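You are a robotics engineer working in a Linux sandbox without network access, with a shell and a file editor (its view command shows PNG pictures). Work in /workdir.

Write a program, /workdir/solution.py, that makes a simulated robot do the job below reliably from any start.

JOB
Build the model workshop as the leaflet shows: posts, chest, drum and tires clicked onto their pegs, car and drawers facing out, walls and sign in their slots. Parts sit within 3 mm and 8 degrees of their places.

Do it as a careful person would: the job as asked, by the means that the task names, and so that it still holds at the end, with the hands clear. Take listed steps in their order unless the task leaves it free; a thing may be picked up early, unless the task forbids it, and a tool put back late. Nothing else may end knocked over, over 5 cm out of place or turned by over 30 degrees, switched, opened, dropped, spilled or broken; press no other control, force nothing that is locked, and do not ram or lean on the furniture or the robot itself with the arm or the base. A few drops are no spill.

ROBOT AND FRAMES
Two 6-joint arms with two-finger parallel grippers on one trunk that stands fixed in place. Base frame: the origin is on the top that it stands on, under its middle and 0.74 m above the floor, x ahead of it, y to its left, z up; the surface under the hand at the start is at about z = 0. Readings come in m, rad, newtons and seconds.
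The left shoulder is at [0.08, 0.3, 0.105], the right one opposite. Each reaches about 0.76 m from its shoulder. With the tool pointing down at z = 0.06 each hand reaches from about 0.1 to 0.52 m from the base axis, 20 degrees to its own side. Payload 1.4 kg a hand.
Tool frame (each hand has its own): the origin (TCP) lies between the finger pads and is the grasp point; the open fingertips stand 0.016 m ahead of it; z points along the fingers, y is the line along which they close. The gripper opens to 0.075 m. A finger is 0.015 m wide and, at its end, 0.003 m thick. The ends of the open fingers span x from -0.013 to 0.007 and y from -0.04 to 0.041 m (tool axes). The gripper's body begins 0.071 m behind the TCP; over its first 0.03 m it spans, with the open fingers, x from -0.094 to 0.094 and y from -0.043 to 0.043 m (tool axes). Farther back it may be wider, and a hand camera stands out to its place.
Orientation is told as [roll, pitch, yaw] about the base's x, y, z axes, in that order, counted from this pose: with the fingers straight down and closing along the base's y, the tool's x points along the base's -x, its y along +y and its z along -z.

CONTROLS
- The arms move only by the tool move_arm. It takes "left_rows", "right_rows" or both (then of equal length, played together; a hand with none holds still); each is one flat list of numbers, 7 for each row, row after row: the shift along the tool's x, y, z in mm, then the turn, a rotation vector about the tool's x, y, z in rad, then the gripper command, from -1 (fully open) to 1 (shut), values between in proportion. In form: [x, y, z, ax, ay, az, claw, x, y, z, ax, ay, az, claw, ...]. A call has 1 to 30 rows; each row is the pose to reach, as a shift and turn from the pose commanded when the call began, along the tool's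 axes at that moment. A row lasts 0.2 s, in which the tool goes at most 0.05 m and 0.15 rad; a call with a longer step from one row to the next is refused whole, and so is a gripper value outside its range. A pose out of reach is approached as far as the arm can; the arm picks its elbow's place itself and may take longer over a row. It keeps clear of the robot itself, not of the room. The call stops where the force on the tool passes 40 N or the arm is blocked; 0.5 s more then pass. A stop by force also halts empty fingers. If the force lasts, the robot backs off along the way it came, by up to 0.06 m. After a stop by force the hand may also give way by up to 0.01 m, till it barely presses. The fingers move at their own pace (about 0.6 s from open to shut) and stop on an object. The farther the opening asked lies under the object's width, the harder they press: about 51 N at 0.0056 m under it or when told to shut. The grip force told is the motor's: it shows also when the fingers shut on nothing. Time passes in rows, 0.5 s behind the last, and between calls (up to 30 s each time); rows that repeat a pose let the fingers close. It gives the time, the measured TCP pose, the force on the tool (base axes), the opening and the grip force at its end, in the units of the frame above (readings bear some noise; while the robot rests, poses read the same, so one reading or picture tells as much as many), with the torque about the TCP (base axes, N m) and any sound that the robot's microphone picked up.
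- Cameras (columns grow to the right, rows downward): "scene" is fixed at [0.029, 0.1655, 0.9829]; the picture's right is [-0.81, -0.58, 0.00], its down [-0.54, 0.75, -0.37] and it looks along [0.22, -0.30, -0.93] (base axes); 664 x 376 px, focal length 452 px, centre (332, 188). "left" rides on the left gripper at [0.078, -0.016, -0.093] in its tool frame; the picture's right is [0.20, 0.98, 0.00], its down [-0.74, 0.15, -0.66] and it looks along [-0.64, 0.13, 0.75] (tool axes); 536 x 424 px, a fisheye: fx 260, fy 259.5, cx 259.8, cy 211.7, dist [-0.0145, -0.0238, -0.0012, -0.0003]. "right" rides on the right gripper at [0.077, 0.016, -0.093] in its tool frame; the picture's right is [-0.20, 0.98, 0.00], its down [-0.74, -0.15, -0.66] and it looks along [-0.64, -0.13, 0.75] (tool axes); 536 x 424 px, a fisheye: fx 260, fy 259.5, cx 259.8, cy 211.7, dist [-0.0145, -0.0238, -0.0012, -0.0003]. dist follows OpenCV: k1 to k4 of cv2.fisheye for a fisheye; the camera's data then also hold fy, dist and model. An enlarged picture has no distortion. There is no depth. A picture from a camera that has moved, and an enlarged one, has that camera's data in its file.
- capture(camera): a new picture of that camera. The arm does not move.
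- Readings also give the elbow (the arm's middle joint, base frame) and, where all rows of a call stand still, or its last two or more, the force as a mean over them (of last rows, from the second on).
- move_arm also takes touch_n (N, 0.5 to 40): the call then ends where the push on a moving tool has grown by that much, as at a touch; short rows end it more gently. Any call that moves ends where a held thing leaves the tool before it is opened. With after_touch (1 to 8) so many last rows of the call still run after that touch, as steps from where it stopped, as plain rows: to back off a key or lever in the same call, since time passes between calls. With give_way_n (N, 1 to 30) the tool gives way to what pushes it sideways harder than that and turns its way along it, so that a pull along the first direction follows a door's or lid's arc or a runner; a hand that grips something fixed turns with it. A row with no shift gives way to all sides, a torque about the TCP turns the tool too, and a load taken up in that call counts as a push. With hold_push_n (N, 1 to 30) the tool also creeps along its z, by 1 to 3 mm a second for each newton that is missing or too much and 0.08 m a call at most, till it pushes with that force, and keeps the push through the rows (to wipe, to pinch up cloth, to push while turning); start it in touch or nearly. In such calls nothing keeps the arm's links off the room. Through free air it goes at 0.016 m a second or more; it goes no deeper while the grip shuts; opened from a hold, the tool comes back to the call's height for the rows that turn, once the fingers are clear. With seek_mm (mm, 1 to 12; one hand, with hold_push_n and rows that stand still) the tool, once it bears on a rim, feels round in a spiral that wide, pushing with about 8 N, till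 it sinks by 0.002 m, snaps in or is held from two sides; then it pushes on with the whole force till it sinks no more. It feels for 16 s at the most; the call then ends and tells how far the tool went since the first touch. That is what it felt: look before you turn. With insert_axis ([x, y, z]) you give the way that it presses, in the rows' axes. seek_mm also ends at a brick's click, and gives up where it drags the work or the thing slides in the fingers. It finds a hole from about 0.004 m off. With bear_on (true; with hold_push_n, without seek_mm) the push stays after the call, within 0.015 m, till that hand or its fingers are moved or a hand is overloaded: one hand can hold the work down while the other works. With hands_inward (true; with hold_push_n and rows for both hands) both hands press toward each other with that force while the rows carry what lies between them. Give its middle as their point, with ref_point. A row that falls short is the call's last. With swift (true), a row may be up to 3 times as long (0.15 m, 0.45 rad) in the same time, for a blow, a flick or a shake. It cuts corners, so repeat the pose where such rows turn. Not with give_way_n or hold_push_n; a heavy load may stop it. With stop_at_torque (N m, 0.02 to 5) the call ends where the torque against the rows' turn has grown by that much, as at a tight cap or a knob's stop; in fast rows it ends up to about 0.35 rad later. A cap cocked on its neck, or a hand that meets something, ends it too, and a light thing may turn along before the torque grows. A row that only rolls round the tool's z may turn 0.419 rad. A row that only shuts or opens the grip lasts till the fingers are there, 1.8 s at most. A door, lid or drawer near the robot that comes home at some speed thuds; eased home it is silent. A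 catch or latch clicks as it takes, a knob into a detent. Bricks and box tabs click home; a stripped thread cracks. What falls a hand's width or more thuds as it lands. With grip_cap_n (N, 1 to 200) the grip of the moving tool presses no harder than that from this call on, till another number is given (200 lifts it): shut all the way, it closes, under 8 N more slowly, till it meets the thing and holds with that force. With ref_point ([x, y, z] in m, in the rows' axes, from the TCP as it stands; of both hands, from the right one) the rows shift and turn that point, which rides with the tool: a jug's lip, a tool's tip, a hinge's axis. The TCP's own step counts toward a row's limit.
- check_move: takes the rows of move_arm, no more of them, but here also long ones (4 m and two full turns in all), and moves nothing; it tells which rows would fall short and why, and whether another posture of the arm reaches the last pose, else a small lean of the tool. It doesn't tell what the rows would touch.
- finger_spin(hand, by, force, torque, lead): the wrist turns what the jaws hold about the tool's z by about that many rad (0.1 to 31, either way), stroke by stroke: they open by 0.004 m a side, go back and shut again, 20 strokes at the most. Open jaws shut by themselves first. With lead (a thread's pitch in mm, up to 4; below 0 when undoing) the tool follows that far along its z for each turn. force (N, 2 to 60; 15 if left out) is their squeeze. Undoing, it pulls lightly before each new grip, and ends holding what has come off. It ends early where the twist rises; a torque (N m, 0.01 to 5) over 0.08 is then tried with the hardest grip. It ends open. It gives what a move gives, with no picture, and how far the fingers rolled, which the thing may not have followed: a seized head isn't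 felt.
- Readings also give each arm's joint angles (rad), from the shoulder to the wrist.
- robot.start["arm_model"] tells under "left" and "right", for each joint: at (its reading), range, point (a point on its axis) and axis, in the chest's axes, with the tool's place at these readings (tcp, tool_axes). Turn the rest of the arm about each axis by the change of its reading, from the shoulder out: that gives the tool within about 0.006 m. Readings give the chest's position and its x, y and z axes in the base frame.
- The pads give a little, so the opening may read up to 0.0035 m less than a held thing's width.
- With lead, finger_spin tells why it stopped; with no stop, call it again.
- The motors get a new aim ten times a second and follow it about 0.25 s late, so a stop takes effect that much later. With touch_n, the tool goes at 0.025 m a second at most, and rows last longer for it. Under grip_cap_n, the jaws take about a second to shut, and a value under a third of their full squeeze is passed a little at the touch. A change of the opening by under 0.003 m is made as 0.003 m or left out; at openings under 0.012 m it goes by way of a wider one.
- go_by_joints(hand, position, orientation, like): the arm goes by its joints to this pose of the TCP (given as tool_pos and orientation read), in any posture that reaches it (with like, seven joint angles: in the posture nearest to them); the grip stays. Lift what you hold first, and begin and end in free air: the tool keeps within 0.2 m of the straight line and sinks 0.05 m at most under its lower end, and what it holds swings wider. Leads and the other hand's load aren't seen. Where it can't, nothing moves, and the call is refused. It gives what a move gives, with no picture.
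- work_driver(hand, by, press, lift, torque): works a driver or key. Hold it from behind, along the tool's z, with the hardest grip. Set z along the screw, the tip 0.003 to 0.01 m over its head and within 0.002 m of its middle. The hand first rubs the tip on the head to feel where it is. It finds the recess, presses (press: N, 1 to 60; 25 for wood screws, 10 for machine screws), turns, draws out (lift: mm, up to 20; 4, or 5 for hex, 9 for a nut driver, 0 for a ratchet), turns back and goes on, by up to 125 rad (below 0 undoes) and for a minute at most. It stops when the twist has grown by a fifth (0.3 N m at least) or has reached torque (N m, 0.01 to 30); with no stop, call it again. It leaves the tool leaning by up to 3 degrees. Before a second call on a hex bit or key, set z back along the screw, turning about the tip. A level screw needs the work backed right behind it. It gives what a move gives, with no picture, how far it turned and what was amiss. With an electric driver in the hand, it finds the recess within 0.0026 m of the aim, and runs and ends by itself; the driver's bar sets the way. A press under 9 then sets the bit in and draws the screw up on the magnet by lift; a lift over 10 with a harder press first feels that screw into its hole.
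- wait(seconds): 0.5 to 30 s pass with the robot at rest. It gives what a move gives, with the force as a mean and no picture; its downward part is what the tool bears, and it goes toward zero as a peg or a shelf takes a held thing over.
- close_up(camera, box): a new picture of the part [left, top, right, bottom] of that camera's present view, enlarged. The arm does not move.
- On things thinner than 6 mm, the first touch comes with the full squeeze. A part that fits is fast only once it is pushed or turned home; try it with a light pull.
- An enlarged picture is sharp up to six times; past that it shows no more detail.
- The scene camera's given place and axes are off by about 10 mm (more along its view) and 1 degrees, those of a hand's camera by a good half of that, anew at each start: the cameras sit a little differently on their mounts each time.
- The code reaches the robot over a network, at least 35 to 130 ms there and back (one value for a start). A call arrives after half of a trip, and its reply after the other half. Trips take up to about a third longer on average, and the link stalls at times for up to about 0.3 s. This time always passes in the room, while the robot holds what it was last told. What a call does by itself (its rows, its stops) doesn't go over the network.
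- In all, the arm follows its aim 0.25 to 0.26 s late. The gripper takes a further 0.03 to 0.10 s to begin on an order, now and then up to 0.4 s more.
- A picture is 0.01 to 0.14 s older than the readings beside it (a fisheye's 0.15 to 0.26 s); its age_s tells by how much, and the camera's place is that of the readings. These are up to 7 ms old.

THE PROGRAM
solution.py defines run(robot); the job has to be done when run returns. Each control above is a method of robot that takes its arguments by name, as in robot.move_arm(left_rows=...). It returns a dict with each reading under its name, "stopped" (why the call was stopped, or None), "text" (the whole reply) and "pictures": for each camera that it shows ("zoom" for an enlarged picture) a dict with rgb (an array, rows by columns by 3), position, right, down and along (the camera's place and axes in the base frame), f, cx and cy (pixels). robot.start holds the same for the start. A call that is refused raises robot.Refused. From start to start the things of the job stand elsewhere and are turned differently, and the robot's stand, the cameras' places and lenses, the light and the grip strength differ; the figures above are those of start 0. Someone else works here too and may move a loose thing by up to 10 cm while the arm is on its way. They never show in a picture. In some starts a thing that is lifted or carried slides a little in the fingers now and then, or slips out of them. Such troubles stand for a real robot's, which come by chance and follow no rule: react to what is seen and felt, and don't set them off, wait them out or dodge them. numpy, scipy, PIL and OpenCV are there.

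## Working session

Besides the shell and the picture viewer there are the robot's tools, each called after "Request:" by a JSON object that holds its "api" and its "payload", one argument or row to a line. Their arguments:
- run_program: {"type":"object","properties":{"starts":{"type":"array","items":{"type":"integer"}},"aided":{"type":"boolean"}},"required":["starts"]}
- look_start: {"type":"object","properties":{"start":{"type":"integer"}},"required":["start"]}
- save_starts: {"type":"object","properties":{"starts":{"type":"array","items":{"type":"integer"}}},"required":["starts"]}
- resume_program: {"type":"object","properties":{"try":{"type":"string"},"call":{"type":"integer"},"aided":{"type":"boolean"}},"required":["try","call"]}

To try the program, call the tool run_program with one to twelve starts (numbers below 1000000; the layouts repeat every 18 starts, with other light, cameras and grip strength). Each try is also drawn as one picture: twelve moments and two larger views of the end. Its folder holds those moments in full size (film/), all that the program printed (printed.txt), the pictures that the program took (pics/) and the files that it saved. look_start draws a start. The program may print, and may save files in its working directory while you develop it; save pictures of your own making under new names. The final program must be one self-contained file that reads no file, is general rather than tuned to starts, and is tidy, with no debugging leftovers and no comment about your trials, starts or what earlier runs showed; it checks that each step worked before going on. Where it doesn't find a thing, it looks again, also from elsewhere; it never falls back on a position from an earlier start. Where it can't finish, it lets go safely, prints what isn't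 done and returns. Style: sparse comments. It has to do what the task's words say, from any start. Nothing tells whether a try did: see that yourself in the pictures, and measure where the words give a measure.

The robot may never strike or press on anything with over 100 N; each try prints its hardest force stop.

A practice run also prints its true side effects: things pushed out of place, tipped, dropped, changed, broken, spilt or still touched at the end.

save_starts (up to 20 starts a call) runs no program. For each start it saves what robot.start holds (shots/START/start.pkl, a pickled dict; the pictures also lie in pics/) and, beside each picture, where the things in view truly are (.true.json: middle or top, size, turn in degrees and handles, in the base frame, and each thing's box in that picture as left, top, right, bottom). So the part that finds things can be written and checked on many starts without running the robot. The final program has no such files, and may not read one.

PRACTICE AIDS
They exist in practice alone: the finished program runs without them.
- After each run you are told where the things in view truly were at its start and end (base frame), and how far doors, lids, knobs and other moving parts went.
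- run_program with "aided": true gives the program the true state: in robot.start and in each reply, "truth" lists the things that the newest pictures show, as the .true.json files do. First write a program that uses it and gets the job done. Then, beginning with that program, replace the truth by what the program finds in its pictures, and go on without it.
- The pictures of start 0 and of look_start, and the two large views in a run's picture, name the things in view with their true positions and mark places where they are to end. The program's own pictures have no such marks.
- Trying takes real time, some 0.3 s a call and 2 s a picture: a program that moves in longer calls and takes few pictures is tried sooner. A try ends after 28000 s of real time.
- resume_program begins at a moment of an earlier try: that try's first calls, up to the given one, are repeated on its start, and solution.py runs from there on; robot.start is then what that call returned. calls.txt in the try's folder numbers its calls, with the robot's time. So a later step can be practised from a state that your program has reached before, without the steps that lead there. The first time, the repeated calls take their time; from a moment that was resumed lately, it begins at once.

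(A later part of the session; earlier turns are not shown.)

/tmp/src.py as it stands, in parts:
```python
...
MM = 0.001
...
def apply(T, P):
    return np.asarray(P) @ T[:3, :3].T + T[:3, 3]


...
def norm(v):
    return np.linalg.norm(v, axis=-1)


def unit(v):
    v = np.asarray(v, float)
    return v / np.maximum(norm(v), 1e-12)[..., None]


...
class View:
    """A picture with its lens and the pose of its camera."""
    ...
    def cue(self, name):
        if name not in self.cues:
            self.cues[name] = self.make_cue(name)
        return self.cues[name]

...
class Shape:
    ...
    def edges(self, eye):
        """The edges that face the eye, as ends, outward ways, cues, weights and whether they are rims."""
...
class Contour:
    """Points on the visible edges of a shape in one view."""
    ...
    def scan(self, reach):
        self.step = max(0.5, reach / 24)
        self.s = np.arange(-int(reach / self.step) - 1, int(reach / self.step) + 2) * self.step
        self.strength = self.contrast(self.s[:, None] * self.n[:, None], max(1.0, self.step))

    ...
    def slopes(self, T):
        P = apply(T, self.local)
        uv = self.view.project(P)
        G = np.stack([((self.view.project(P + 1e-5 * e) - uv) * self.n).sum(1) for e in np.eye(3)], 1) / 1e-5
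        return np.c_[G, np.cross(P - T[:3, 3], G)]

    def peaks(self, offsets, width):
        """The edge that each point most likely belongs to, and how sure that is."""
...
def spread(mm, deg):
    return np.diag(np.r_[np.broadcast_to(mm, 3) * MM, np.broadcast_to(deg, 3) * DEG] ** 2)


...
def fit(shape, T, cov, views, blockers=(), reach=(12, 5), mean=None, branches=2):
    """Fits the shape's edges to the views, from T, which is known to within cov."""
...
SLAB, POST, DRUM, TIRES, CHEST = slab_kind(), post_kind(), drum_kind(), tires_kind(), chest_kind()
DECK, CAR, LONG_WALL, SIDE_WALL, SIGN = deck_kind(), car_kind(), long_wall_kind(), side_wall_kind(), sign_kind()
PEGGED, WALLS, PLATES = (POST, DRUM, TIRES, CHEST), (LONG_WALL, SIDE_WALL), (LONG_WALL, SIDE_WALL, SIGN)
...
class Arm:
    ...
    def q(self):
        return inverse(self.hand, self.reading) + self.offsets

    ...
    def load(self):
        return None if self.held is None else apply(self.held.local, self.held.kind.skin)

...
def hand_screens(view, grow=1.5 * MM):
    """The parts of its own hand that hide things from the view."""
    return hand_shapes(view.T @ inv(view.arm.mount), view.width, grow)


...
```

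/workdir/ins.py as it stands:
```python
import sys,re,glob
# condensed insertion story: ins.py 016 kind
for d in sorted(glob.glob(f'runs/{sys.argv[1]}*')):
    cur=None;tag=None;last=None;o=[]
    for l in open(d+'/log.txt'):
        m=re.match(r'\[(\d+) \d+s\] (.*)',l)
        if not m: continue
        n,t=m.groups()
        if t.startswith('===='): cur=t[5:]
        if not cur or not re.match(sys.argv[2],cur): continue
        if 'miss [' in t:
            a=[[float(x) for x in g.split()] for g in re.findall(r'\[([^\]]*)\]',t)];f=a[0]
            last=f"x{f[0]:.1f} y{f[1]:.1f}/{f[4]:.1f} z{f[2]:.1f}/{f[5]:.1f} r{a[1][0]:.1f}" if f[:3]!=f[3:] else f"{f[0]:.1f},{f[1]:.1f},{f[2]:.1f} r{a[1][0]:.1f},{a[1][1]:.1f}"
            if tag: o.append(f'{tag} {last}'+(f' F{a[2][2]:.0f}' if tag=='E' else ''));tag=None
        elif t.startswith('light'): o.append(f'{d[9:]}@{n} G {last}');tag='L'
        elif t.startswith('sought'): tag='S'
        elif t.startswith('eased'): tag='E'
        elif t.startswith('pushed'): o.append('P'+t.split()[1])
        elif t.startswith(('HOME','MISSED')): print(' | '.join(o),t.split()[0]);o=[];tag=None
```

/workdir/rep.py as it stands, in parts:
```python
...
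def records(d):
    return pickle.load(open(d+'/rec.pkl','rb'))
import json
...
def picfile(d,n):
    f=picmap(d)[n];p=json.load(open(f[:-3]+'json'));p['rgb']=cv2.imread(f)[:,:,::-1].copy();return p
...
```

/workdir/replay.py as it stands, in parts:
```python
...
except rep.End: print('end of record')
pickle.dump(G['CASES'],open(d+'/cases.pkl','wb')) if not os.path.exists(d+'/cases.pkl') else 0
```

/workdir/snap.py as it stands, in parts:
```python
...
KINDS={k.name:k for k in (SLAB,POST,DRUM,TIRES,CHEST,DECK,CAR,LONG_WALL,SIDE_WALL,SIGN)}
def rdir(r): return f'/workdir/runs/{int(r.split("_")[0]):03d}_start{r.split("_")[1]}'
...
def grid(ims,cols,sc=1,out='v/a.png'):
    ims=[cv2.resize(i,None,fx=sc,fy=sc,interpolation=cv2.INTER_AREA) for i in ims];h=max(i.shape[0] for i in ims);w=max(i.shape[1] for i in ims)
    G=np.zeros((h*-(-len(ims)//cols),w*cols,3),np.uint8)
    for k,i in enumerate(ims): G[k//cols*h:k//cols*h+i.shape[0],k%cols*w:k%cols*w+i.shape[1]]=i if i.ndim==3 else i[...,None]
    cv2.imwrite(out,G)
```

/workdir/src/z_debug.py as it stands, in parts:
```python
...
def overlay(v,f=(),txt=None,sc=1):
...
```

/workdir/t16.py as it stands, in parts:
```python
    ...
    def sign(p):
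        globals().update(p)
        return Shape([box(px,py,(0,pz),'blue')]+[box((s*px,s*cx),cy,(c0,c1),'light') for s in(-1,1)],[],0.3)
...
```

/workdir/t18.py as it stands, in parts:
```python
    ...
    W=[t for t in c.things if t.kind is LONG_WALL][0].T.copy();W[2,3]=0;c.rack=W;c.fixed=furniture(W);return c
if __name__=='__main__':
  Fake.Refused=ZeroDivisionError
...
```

View /workdir/v/a.png

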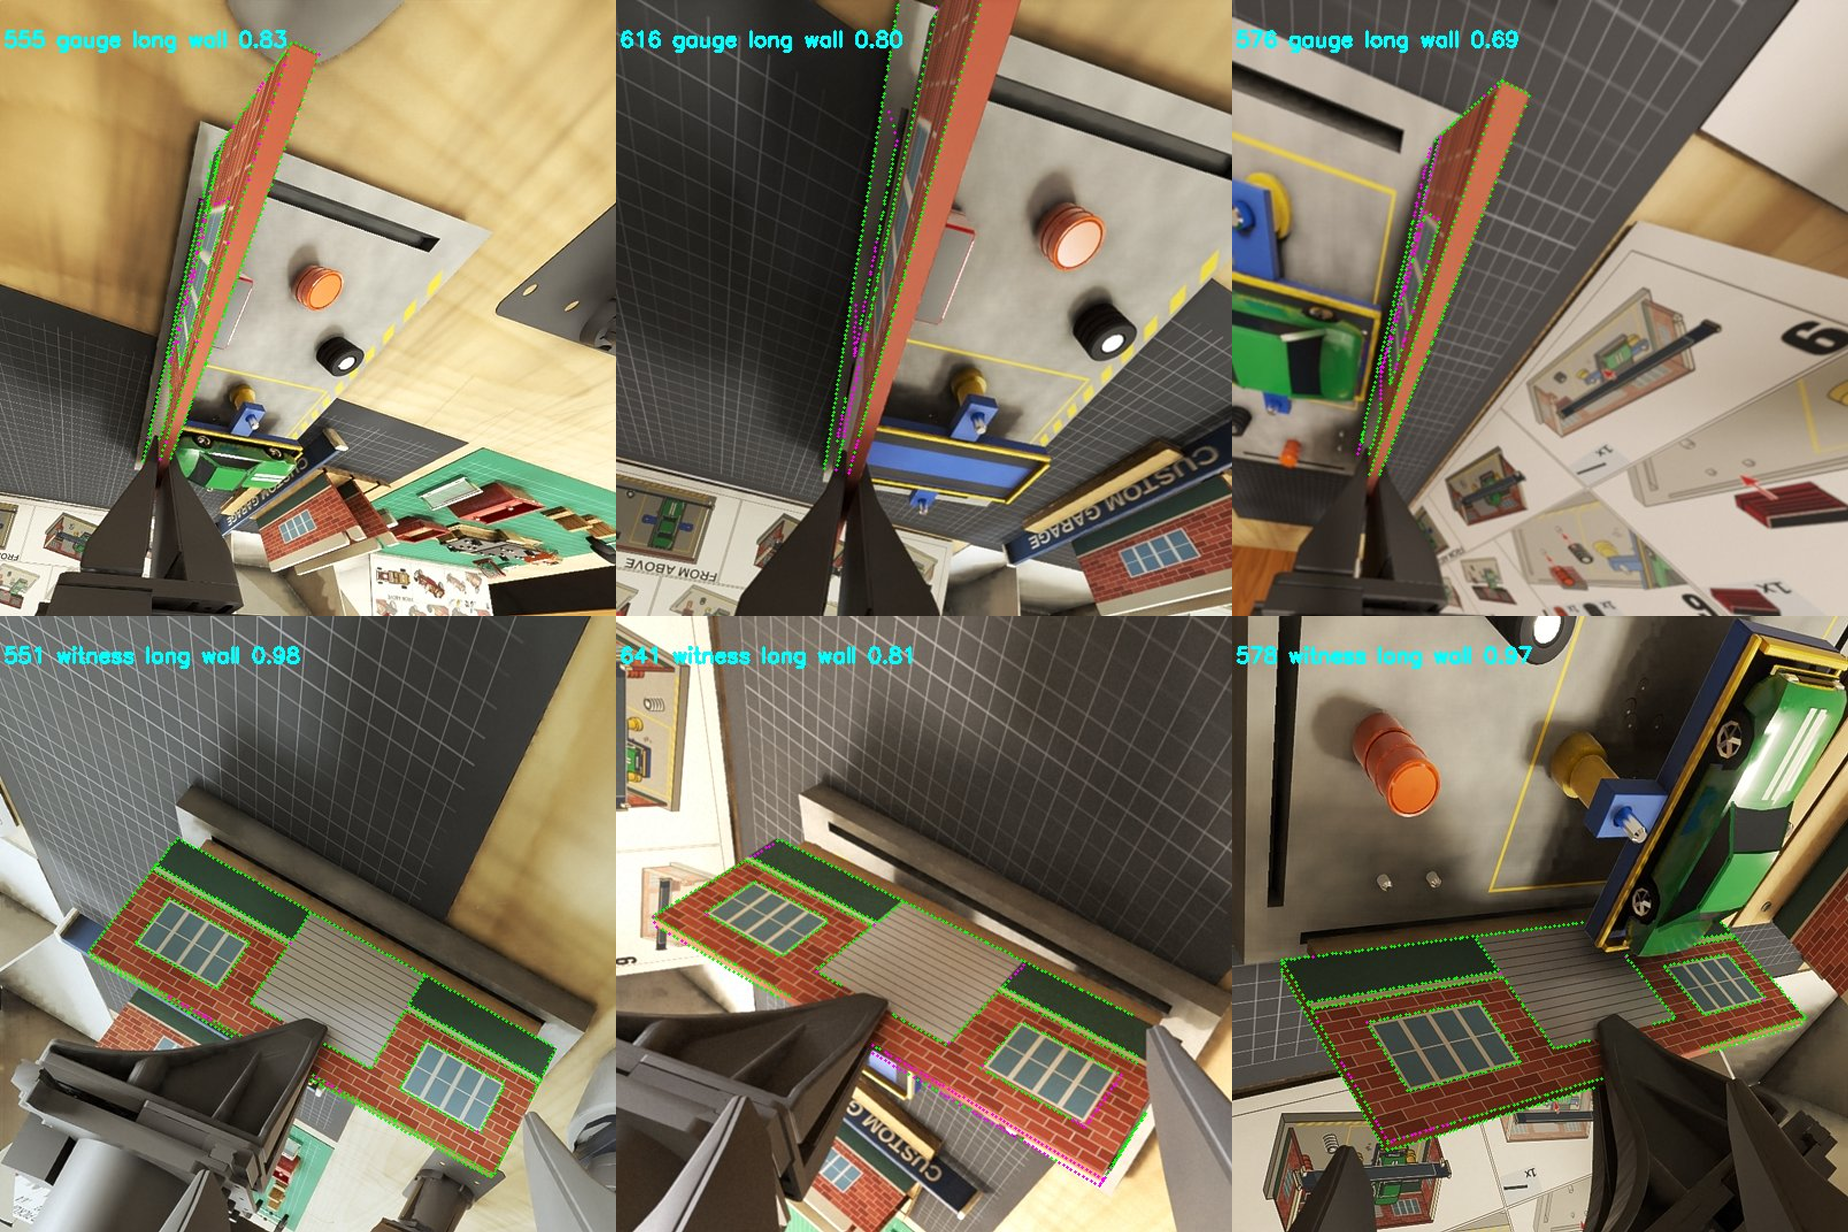

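```bash
cd /workdir && cat > tr.py <<'E'
import sys,pickle,glob,numpy as np
# tr.py 016 name : changes of the true pose in the slab frame once it is near the slab
for d in sorted(glob.glob(f'runs/{sys.argv[1]}*')):
    R=pickle.load(open(d+'/rec.pkl','rb'));S=None;seen=None;o=[]
    for n,(nm,k,r) in enumerate(R):
        T=r.get('truth') or []
        for t in T:
            if 'slab' in t['name']: S=t
        now=[]
        for t in T:
            if sys.argv[2] in t['name']:
                a=np.radians(S['yaw']);p=np.subtract(t['centre'],S['centre'])*1000;q=(round(p[0]*np.cos(a)+p[1]*np.sin(a)),round(p[1]*np.cos(a)-p[0]*np.sin(a)),round(t['centre'][2]*1000),t['tilt'])
                if abs(q[0])<125 and abs(q[1])<85 and q[2]<=int(sys.argv[3]): now.append(q)
        now.sort()
        if now and not set(now)<=set(seen or []): o.append(f'{n}:{now}'.replace(' ',''));seen=now
    print(d[9:],*o[-5:])
E
python3 tr.py 016 long 54; python3 tr.py 016 notched 54;  grep -h "inspected" runs/016*/log.txt | sed -E 's/^\[([0-9]+) [0-9]+s\] inspected/\1/' | tr '\n' ';'; python3 -c "
import pickle;R=pickle.load(open('/workdir/runs/016_start0/rec.pkl','rb'));print([t for t in R[-1][2]['truth'] if 'long' in t['name'] or 'coupe' in t['name']or 'chest' in t['name']])"
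```

```text
start0 608:[(-1,71,53,0)] 660:[(-1,73,53,2)] 661:[(-1,71,53,0)] 662:[(0,74,53,4)] 724:[(0,74,53,5)]
start1 631:[(0,72,53,0)] 636:[(0,71,53,0)] 738:[(0,74,53,4)] 741:[(0,75,53,5)] 798:[(0,74,53,5)]
start2 694:[(0,71,53,0)] 695:[(0,72,53,1)] 701:[(0,71,53,0)] 732:[(0,72,53,1)] 734:[(0,71,53,0)]
start6 1006:[(0,69,53,2)] 1020:[(1,70,53,1)] 1021:[(1,70,53,0)] 1022:[(1,71,53,0)] 1023:[(1,70,53,0)]
start7 975:[(0,74,53,5)] 1030:[(-1,74,53,5)] 1034:[(-1,75,53,6)] 1048:[(-1,75,53,5)] 1054:[(-1,74,53,5)]
start9 882:[(0,72,53,0)] 883:[(0,71,53,0)] 933:[(0,73,53,3)] 934:[(0,72,53,2)] 935:[(0,71,53,0)]
start0 773:[(-110,-1,53,1),(109,1,53,1)] 774:[(-110,-1,53,0),(110,1,53,0)] 775:[(-109,-1,53,0),(110,1,53,0)] 776:[(-110,-1,53,0),(110,1,53,0)] 781:[(-109,-1,53,0),(110,1,53,0)]
start1 951:[(-110,0,53,0),(110,0,54,0)] 955:[(-110,0,53,0),(110,0,53,0)] 987:[(-110,0,53,0),(111,0,53,1)] 988:[(-110,0,53,0),(110,0,53,0)] 992:[(-110,1,53,0),(110,0,53,0)]
start2 748:[(-109,-1,53,0),(110,-1,53,0)] 779:[(-110,0,53,0),(111,0,53,0)] 781:[(-110,0,53,0),(110,0,53,0)] 782:[(-111,0,53,1),(110,0,53,0)] 787:[(-111,0,53,1),(110,-1,53,0)]
start6 1109:[(-110,0,53,0),(109,-1,53,1)] 1112:[(-110,0,53,0),(110,-1,53,1)] 1113:[(-110,0,53,0),(109,-1,53,0)] 1138:[(-110,0,53,1),(110,-1,53,1)] 1139:[(-110,0,53,0),(109,-1,53,0)]
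start7 1116:[(-110,-1,53,0),(110,1,53,0)] 1117:[(-109,-1,54,1),(111,1,53,1)] 1118:[(-109,-1,54,2),(111,1,53,2)] 1122:[(-110,-1,54,1),(110,1,53,1)] 1127:[(-110,-1,53,0),(110,1,53,0)]
start9 945:[(-110,0,54,0)] 950:[(-110,0,53,0)] 983:[(-110,0,53,0),(110,0,53,0)] 985:[(-110,0,53,0),(110,0,54,0)] 990:[(-110,0,53,0),(110,0,53,0)]
244 deck 1.0 0.5;344 car 1.9 3.6;589 long wall 1.5 0.7;628 side wall 1.1 0.8;728 side wall 1.7 0.4;784 sign 2.2 1.1;787 sign 1.9 0.1;229 deck 0.9 0.5;259 car 1.4 1.2;639 long wall 1.2 0.8;932 side wall 1.1 1.0;958 side wall 1.8 0.5;996 sign 2.6 1.1;1000 sign 1.6 0.8;263 deck 1.2 0.7;425 car 1.2 0.6;673 long wall 1.6 0.8;715 side wall 0.5 0.7;751 side wall 1.0 1.1;790 sign 1.3 1.2;273 deck 0.8 0.5;1023 long wall 2.2 1.1;1027 long wall 2.2 0.3;1030 long wall 1.3 0.2;1077 side wall 1.0 0.9;1115 side wall 1.2 0.4;1147 sign 1.5 0.6;229 deck 1.4 0.6;347 car 2.3 1.2;350 car 1.2 0.6;740 long wall 0.8 0.2;809 side wall 1.2 1.0;1079 side wall 2.0 1.6;1082 side wall 0.8 0.1;1130 sign 1.3 0.5;353 deck 1.0 0.4;439 car 2.4 2.6;443 car 1.4 0.5;863 long wall 0.8 0.8;953 side wall 2.1 1.2;956 side wall 0.6 0.1;993 side wall 2.0 0.5;[{'name': 'long brick wall', 'centre': [0.429, -0.043, 0.053], 'size': [0.225, 0.005, 0.09], 'yaw': -95.0, 'tilt': 5, 'foot_top_z': [0.008, 0.098]}, {'name': 'show coupe', 'centre': [0.361, 0.0, 0.065], 'size': [0.105, 0.04, 0.029], 'yaw': 176.0, 'tilt': 0, 'foot_top_z': [0.051, 0.079]}, {'name': 'tool chest', 'centre': [0.398, -0.103, 0.032], 'size': [0.034, 0.016, 0.028], 'yaw': -95.0, 'tilt': 0, 'foot_top_z': [0.018, 0.046]}]
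```

```bash
cd /workdir && cat > ba.py <<'E'
from snap import *
import collections
def cases(runs,name,least,cap=150):
    out=[]
    for d in sorted(glob.glob(f'runs/{runs}*')):
        best={}
        for c in pickle.load(open(d+'/cases.pkl','rb')):
            if c['kind']==name and c['share']>least and c['share']>best.get(c['n'],dict(share=0))['share']: best[c['n']]=c
        prev=[]
        for c in best.values():
            eye=apply(inv(c['found']),c['cam'][:3,3])
            if all(norm(eye-p)>0.006 for p in prev): out.append((d,c));prev.append(eye)
    rng=np.random.default_rng(0);return [out[i] for i in rng.permutation(len(out))[:cap]]
def load_case(d,c):
    v=View(picfile(d,c['n']),c['cam']);v.width=c['width'];v.arm=type('A',(),dict(mount=c['mount']))
    return v,hand_screens(v)+[(KINDS[k].shape,T,MM) for k,T in c['others']]
if __name__=='__main__':
  for name in sys.argv[2:]:
    kind=KINDS[name];keys={};rows=[];shares=[]
    for d,c in cases(sys.argv[1],name,0.85 if kind is SLAB else 0.5):
        v,scr=load_case(d,c);eye=apply(inv(c['found']),v.eye)
        if kind in WALLS and abs(unit(eye-kind.shape.centre)[1])<0.3: continue
        f=fit(kind.shape,c['found'],spread(3,1.5),[v],scr,(5,5))
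        if not f.contours: continue
        shares.append(f.share);k=f.contours[0];A,B,O,cue,w,rim=kind.shape.edges(apply(inv(f.T),v.eye))
        k2=Contour(kind.shape,f.T,v,scr,4.0);k2.scan(6);goal,sure=k2.peaks(np.zeros(len(k2.uv)),3 if kind is CAR else 2);J=k2.slopes(f.T);G=J[:,:3]@f.T[:3,:3]
        W=k2.weight*sure/(1+(goal/(3 if kind is CAR else 1.5))**2)**2;E=collections.defaultdict(lambda:np.zeros(len(W)))
        for e in set(k2.edge):
            i=np.flatnonzero(k2.edge==e);t=norm(k2.local[i]-A[e])/norm(B[e]-A[e])
            for P,share in((A[e],1-t),(B[e],t)):
                if kind.order==0:
                    E['r',round(norm(P[:2])/MM,2),round(P[2]/MM,2)][i]+=share*(G[i,:2]@unit(P[:2]))*MM;E['z',round(norm(P[:2])/MM,2),round(P[2]/MM,2)][i]+=share*G[i,2]*MM;continue
                for ax in range(3):
                    sym=kind is not SLAB and (ax==0 and kind is not SIDE_WALL or ax==1 and kind not in(CAR,CHEST));val=abs(P[ax]) if sym else P[ax]
                    key=('xyz'[ax],round(val/MM,2))+((round(abs(P[0])/MM,1),round(P[1]/MM,1),round(P[2]/MM,1)) if kind is CAR else ())
                    if kind is SLAB and ax==0 and -0.079<P[1]<-0.07: key=('stripe',round(P[1]/MM),round((P[0]/MM+104.8+1e-3)%13.97,1))
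                    if kind is SLAB and ax==2: key=('z',cue[e])
                    E[key][i]+=share*G[i,ax]*MM*(np.sign(P[ax]) if sym else 1)
        ids=[keys.setdefault(x,len(keys)) for x in E];M=np.array(list(E.values())).T
        Hp=J.T@(J*W[:,None])+inv(spread(3,1.5));X=J.T@(M*W[:,None])
        rows.append((ids,M.T@(M*W[:,None])-X.T@inv(Hp)@X,M.T@(W*goal)-X.T@inv(Hp)@J.T@(W*goal)))
    n=len(keys);H=np.zeros((n,n));g=np.zeros(n)
    for ids,h,gg in rows: H[np.ix_(ids,ids)]+=h/10;g[ids]+=gg/10
    prior=np.array([0.02 if (k[0],abs(k[1]) if k[1] not in('any','dark','paint') else k[1]) in(('x',120),('z','any')) and kind is SLAB else 0.5 for k in keys])
    C=inv(H+np.diag(prior**-2.));x=C@g
    print(name,len(rows),np.percentile(shares,[10,50]).round(2),' '.join(f"{k[0]}{','.join(map(str,k[2:] if kind is CAR else k[1:]))}:{x[i]:+.2f}" for k,i in sorted(keys.items(),key=lambda a:str(a[0])) if abs(x[i])>(0.25 if kind is CAR else 0.06) and C[i,i]<0.16),flush=True)
E
(./py ba.py 016 slab "long wall" "side wall" sign deck > /tmp/o1 2>&1 & ./py ba.py 016 car chest post drum tires > /tmp/o2 2>&1; wait); cat /tmp/o1 /tmp/o2
```

```text
slab 150 [0.88 0.95] stripe-71,13.9:-0.12 stripe-71,6.7:-0.21 stripe-78,0.0:-0.08 x-100.0:-0.09 x-107.45:+0.06 x100.0:+0.08 x107.45:-0.10 x112.5:+0.09 x23.2:-0.06 y-56.0:-0.13 y-68.1:+0.10 y-80.0:-0.09 y56.0:+0.10 y57.7:-0.10 y68.5:-0.14 y73.5:+0.13 y80.0:+0.09 zdark:-0.07
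long wall 40 [0.89 0.93] x112.5:+0.15 x34.0:-0.08 x51.1:+0.31 x97.1:-0.11 z20.1:+0.26 z23.3:-0.12 z33.0:+0.21 z62.0:+0.09 z64.0:-0.37 z80.0:-0.12
side wall 48 [0.84 0.91] x-27.4:+0.12 x-48.3:-0.26 x-59.75:+0.22 x27.4:-0.08 y2.5:+0.13 y2.6:+0.08 z0.0:-0.12 z17.1:+0.12 z19.8:-0.10 z27.5:+0.14 z67.8:-0.10 z77.0:+0.12 z80.0:-0.07
sign 36 [0.71 0.84] x122.0:+0.08 y6.0:-0.19 z0.0:+0.16 z27.6:+0.12 z28.0:-0.25
deck 24 [0.83 0.9 ] x24.7:-0.07 x24.9:+0.21 x45.47:+0.06 x46.23:+0.07 x46.5:+0.11 x51.0:-0.06 y56.0:-0.17 z0.0:+0.26 z11.5:-0.48 z14.5:+0.06 z8.7:+0.37 z8.8:-0.22
car 41 [0.48 0.62] x17.2,52.5,7.8:-0.35 y17.2,-17.0,18.9:+0.42 y14.9,-3.8,27.3:+0.42 y14.9,18.7,27.3:-0.60 y19.2,36.5,17.7:+0.66 y17.2,52.5,15.2:-0.36 z4.0,-52.5,15.0:+0.41 z17.2,52.5,15.2:+0.32 z19.2,-37.5,17.0:-0.36 z19.2,36.5,17.7:-0.41 z14.9,-3.8,27.3:+0.57 z14.9,18.7,27.3:+0.38 z18.2,-45.5,5.5:-0.56 z18.2,46.5,5.5:-0.25
chest 51 [0.56 0.67] x11.89:-0.06 x8.55:-0.06 y7.2:-0.09 z0.0:-0.10 z13.1:+0.07 z27.3:-0.06 z6.5:-0.07 z7.6:+0.19
post 77 [0.72 0.81] z7.0,22.9:-0.08 z7.0,8.0:+0.14
drum 55 [0.65 0.74] r7.8,14.4:+0.11 r7.8,15.6:+0.13 r7.8,8.6:+0.13 z7.8,14.4:+0.10 z8.2,23.0:-0.08
tires 20 [0.58 0.64] z4.1,22.2:-0.06 z5.0,22.2:+0.14
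```

```bash
cd /workdir && cat > /tmp/a.py <<'E'
from ba import *
ims=[]
for r,n in(('16_2',336),('16_0',300),('16_7',300),('16_9',400)):
    d=rdir(r);C=pickle.load(open(d+'/cases.pkl','rb'));c=[c for c in C if c['kind']=='car' and c['n']>=n][0]
    v,scr=load_case(d,c);f=fit(CAR.shape,c['found'],spread(.1,.1),[v],scr,(4,));ims.append(overlay(v,f,r))
for r,n in(('16_9',443),('16_7',350)):
    d=rdir(r);C=pickle.load(open(d+'/cases.pkl','rb'));c=[c for c in C if c['kind']=='car' and c['n']>=n][0]
    v,scr=load_case(d,c);f=fit(CAR.shape,c['found'],spread(.1,.1),[v],scr,(4,));ims.append(overlay(v,f,r))
grid(ims,3,1.15)
E
./py /tmp/a.py;  python3 ins.py 016 car | sed 's/start//' | tail -9 | cut -c1-120
```

```text
E -0.2,-0.9,2.8 r-0.6,0.5 F10 | E -0.2,-1.1,2.8 r-0.4,0.3 F21 | E -0.2,-1.1,2.7 r-0.5,0.2 F27 MISSED
E 0.1,0.2,2.6 r-0.2,0.5 F11 | E -0.1,-0.3,2.6 r0.1,0.1 F24 | E -0.1,-0.6,2.5 r-0.7,0.3 F28 MISSED
E -0.1,-0.7,0.9 r0.0,-0.3 F-1 HOME
E -1.3,-0.8,2.2 r-0.2,0.3 F0 | E -1.2,-0.9,2.1 r-0.1,0.5 F13 | E -1.2,-0.7,2.2 r-0.2,0.2 F20 MISSED
E -1.1,-0.2,2.9 r0.1,0.2 F5 | E -1.0,-0.1,2.8 r-0.1,0.3 F14 | E -0.9,-0.0,2.9 r-0.4,-0.0 F24 MISSED
E 0.4,-0.7,1.0 r0.1,0.2 F0 HOME
E 0.5,0.0,2.8 r0.8,0.6 F6 | E 0.1,0.2,3.0 r0.7,0.7 F16 | E -0.1,0.3,2.2 r-0.5,1.1 F22 MISSED
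E -1.0,0.0,2.0 r-0.0,0.4 F4 | E -1.0,0.0,2.0 r-0.0,0.4 F13 | E -1.1,0.1,1.9 r-0.1,0.4 F17 MISSED
E -0.3,-0.0,1.0 r0.1,0.2 F2 HOME
```

View /workdir/v/a.png

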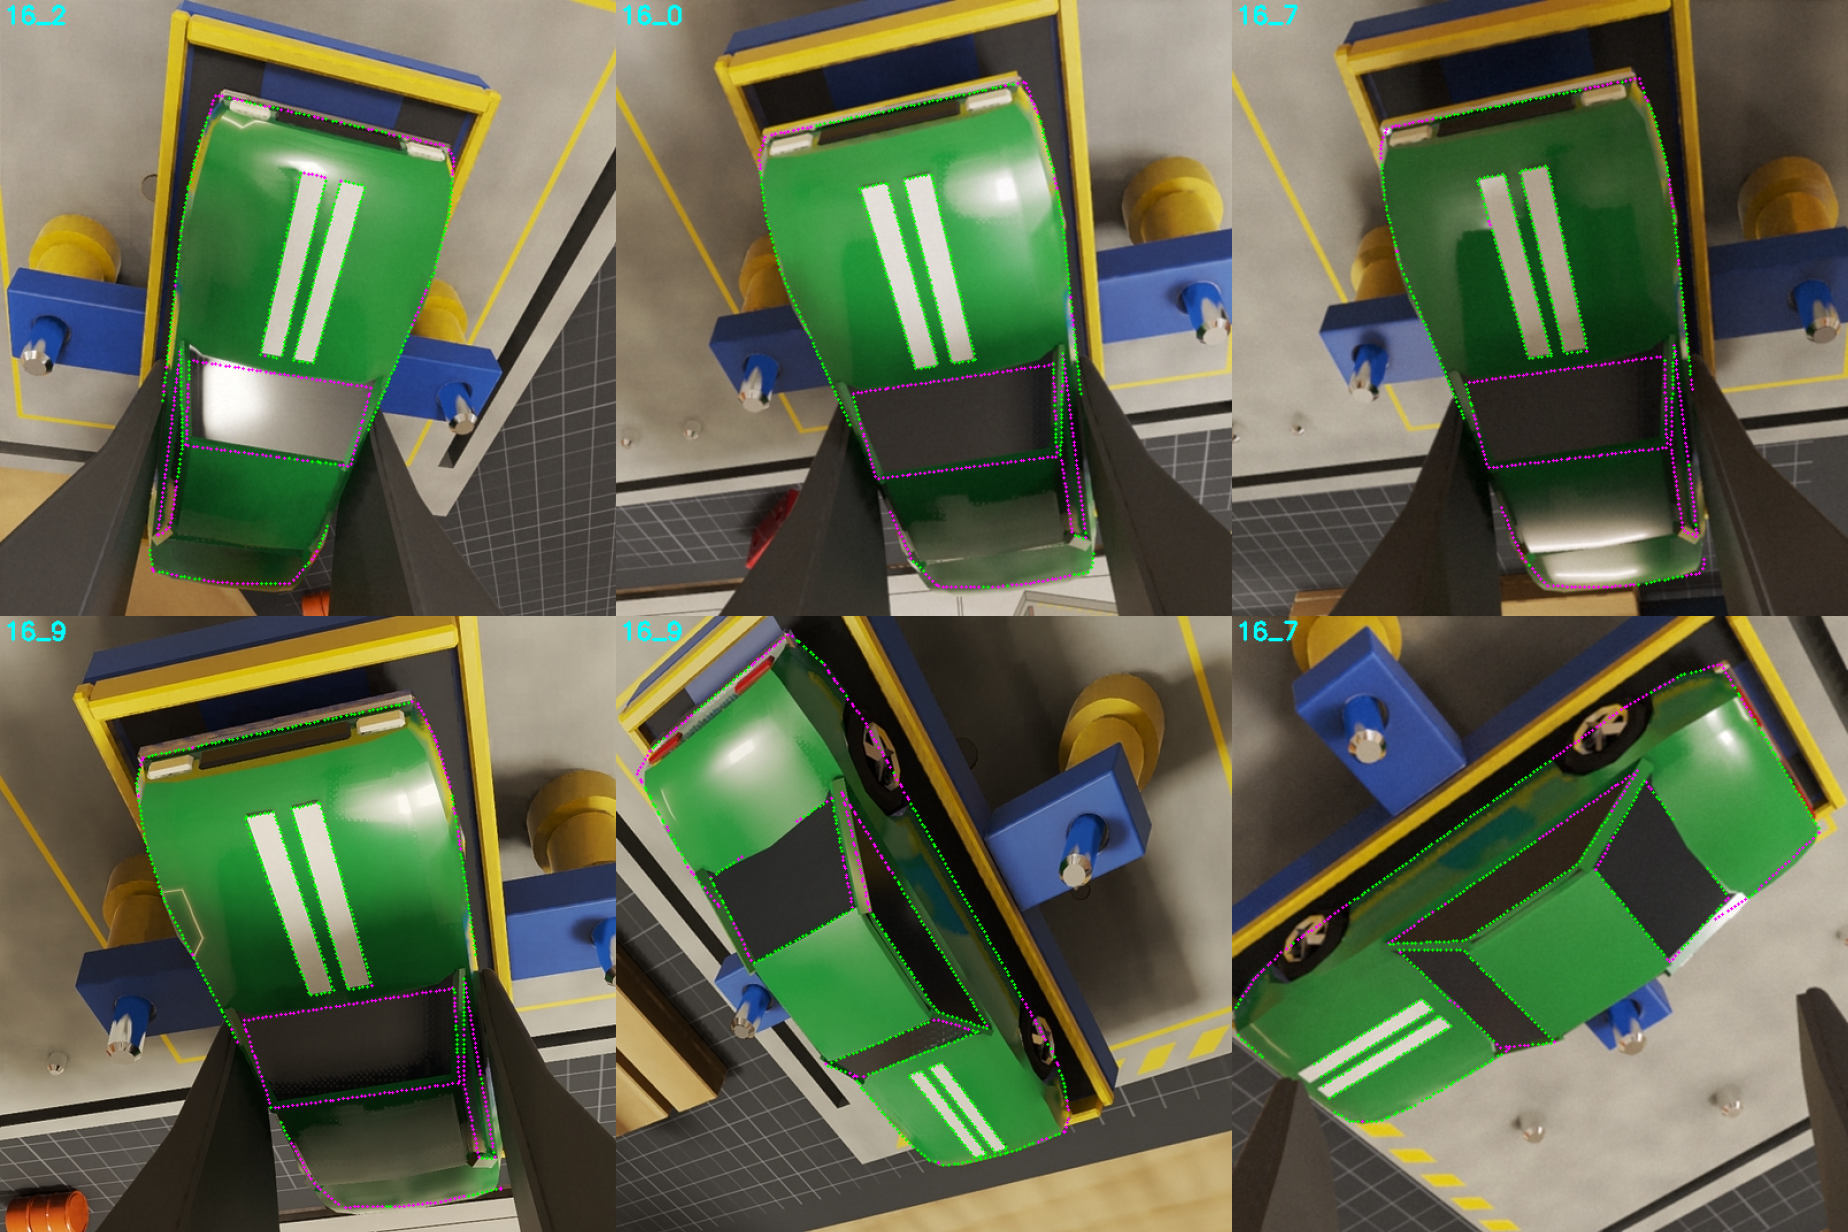

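```bash
cd /workdir && ls && wc -l src/*.py && cat build.sh ed.py py sm.sh lg.sh
```

```text
__pycache__
ba.py
bak
bench.py
build.sh
cal1.pkl
cal2.pkl
cal3.pkl
cal4.pkl
chestfront.pkl
dev.py
ed.py
exp
fake.py
ins.py
lg.sh
lib0.py
meas.py
mksnap.py
mont.py
ov.py
pics
py
rc.py
refine.py
rep.py
replay.py
runs
shots
sm.sh
snap.py
solution.py
src
start0
t1.py
t10.py
t11.py
t12.py
t13.py
t14.py
t15.py
t16.py
t17.py
t18.py
t19.py
t2.py
t20.py
t21.py
t22.py
t23.py
t24.py
t25.py
t26.py
t27.py
t28.py
t29.py
t3.py
t30.py
t31.py
t32.py
t33.py
t34.py
t35.py
t36.py
t37.py
t38.py
t39.py
t4.py
t40.py
t41.py
t42.py
t43.py
t5.py
t6.py
t7.py
t8.py
t9.py
tr.py
v
views.pkl
   195 src/a_geom.py
   157 src/b_arm.py
   318 src/c_vision.py
   181 src/d_parts.py
   191 src/e_motion.py
   124 src/f_calib.py
   132 src/g_cell.py
   144 src/h_plan.py
   351 src/i_find.py
   273 src/j_hands.py
   169 src/k_job.py
    77 src/z_debug.py
  2312 total
#!/bin/bash
# build.sh            -> final program;  build.sh dev [extra files] -> with the debugging layer
cd /workdir
if [ "$1" = dev ]; then shift; cat src/[a-y]_*.py src/z_debug.py "$@" > solution.py; else cat src/[a-y]_*.py | grep -v '^ *\(LOG\|SHOW\)(' > solution.py; fi
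python3 -m py_compile solution.py && wc -l solution.py
def sub(f,a,b,n=1):
    f=f if '/' in f else [x for x in __import__('glob').glob('/workdir/src/'+f+'_*.py')][0]
    s=open(f).read();assert s.count(a)>=1,(f,a);open(f,'w').write(s.replace(a,b) if n==0 else s.replace(a,b,n))
#!/bin/bash
cd /workdir; export OMP_NUM_THREADS=1 OPENBLAS_NUM_THREADS=1 PYTHONPATH=/workdir:$PYTHONPATH; exec python3 "$@"
#!/bin/bash
# short story of runs
for d in runs/$1*; do echo "## $d $(grep -h ' real ' $d/log.txt | tail -1) $(grep -h misfit $d/log.txt|cut -d']' -f2-)"; grep -h "HOME\|TROUBLE\|FATAL\|stuck\|no plan\|STOP\|thud\|Error" $d/log.txt | grep -v "sank and bears" | sed -E 's/^\[([0-9]+) [0-9]+s\] HOME (.*) ([0-9])$/\2:\3/; s/^\[([0-9]+) [0-9]+s\] /\n  @\1 /; s/stopped in row [0-9]+ //' | cut -c1-90 | tr '\n' ' ' | sed 's/   */ | /g'; echo; done
#!/bin/bash
# lg.sh 16_6 lo hi [pattern]
d=$(ls -d runs/$(printf %03d ${1%_*})_start${1#*_}); awk -v a=$2 -v b=$3 '{n=substr($1,2)+0} n>=a&&n<=b' $d/log.txt | grep -E "${4:-.}" | sed -E 's/^\[([0-9]+) [0-9]+s\]/\1/; s/  +/ /g; s/\[ /[/g; s/share //' | cut -c1-170
```

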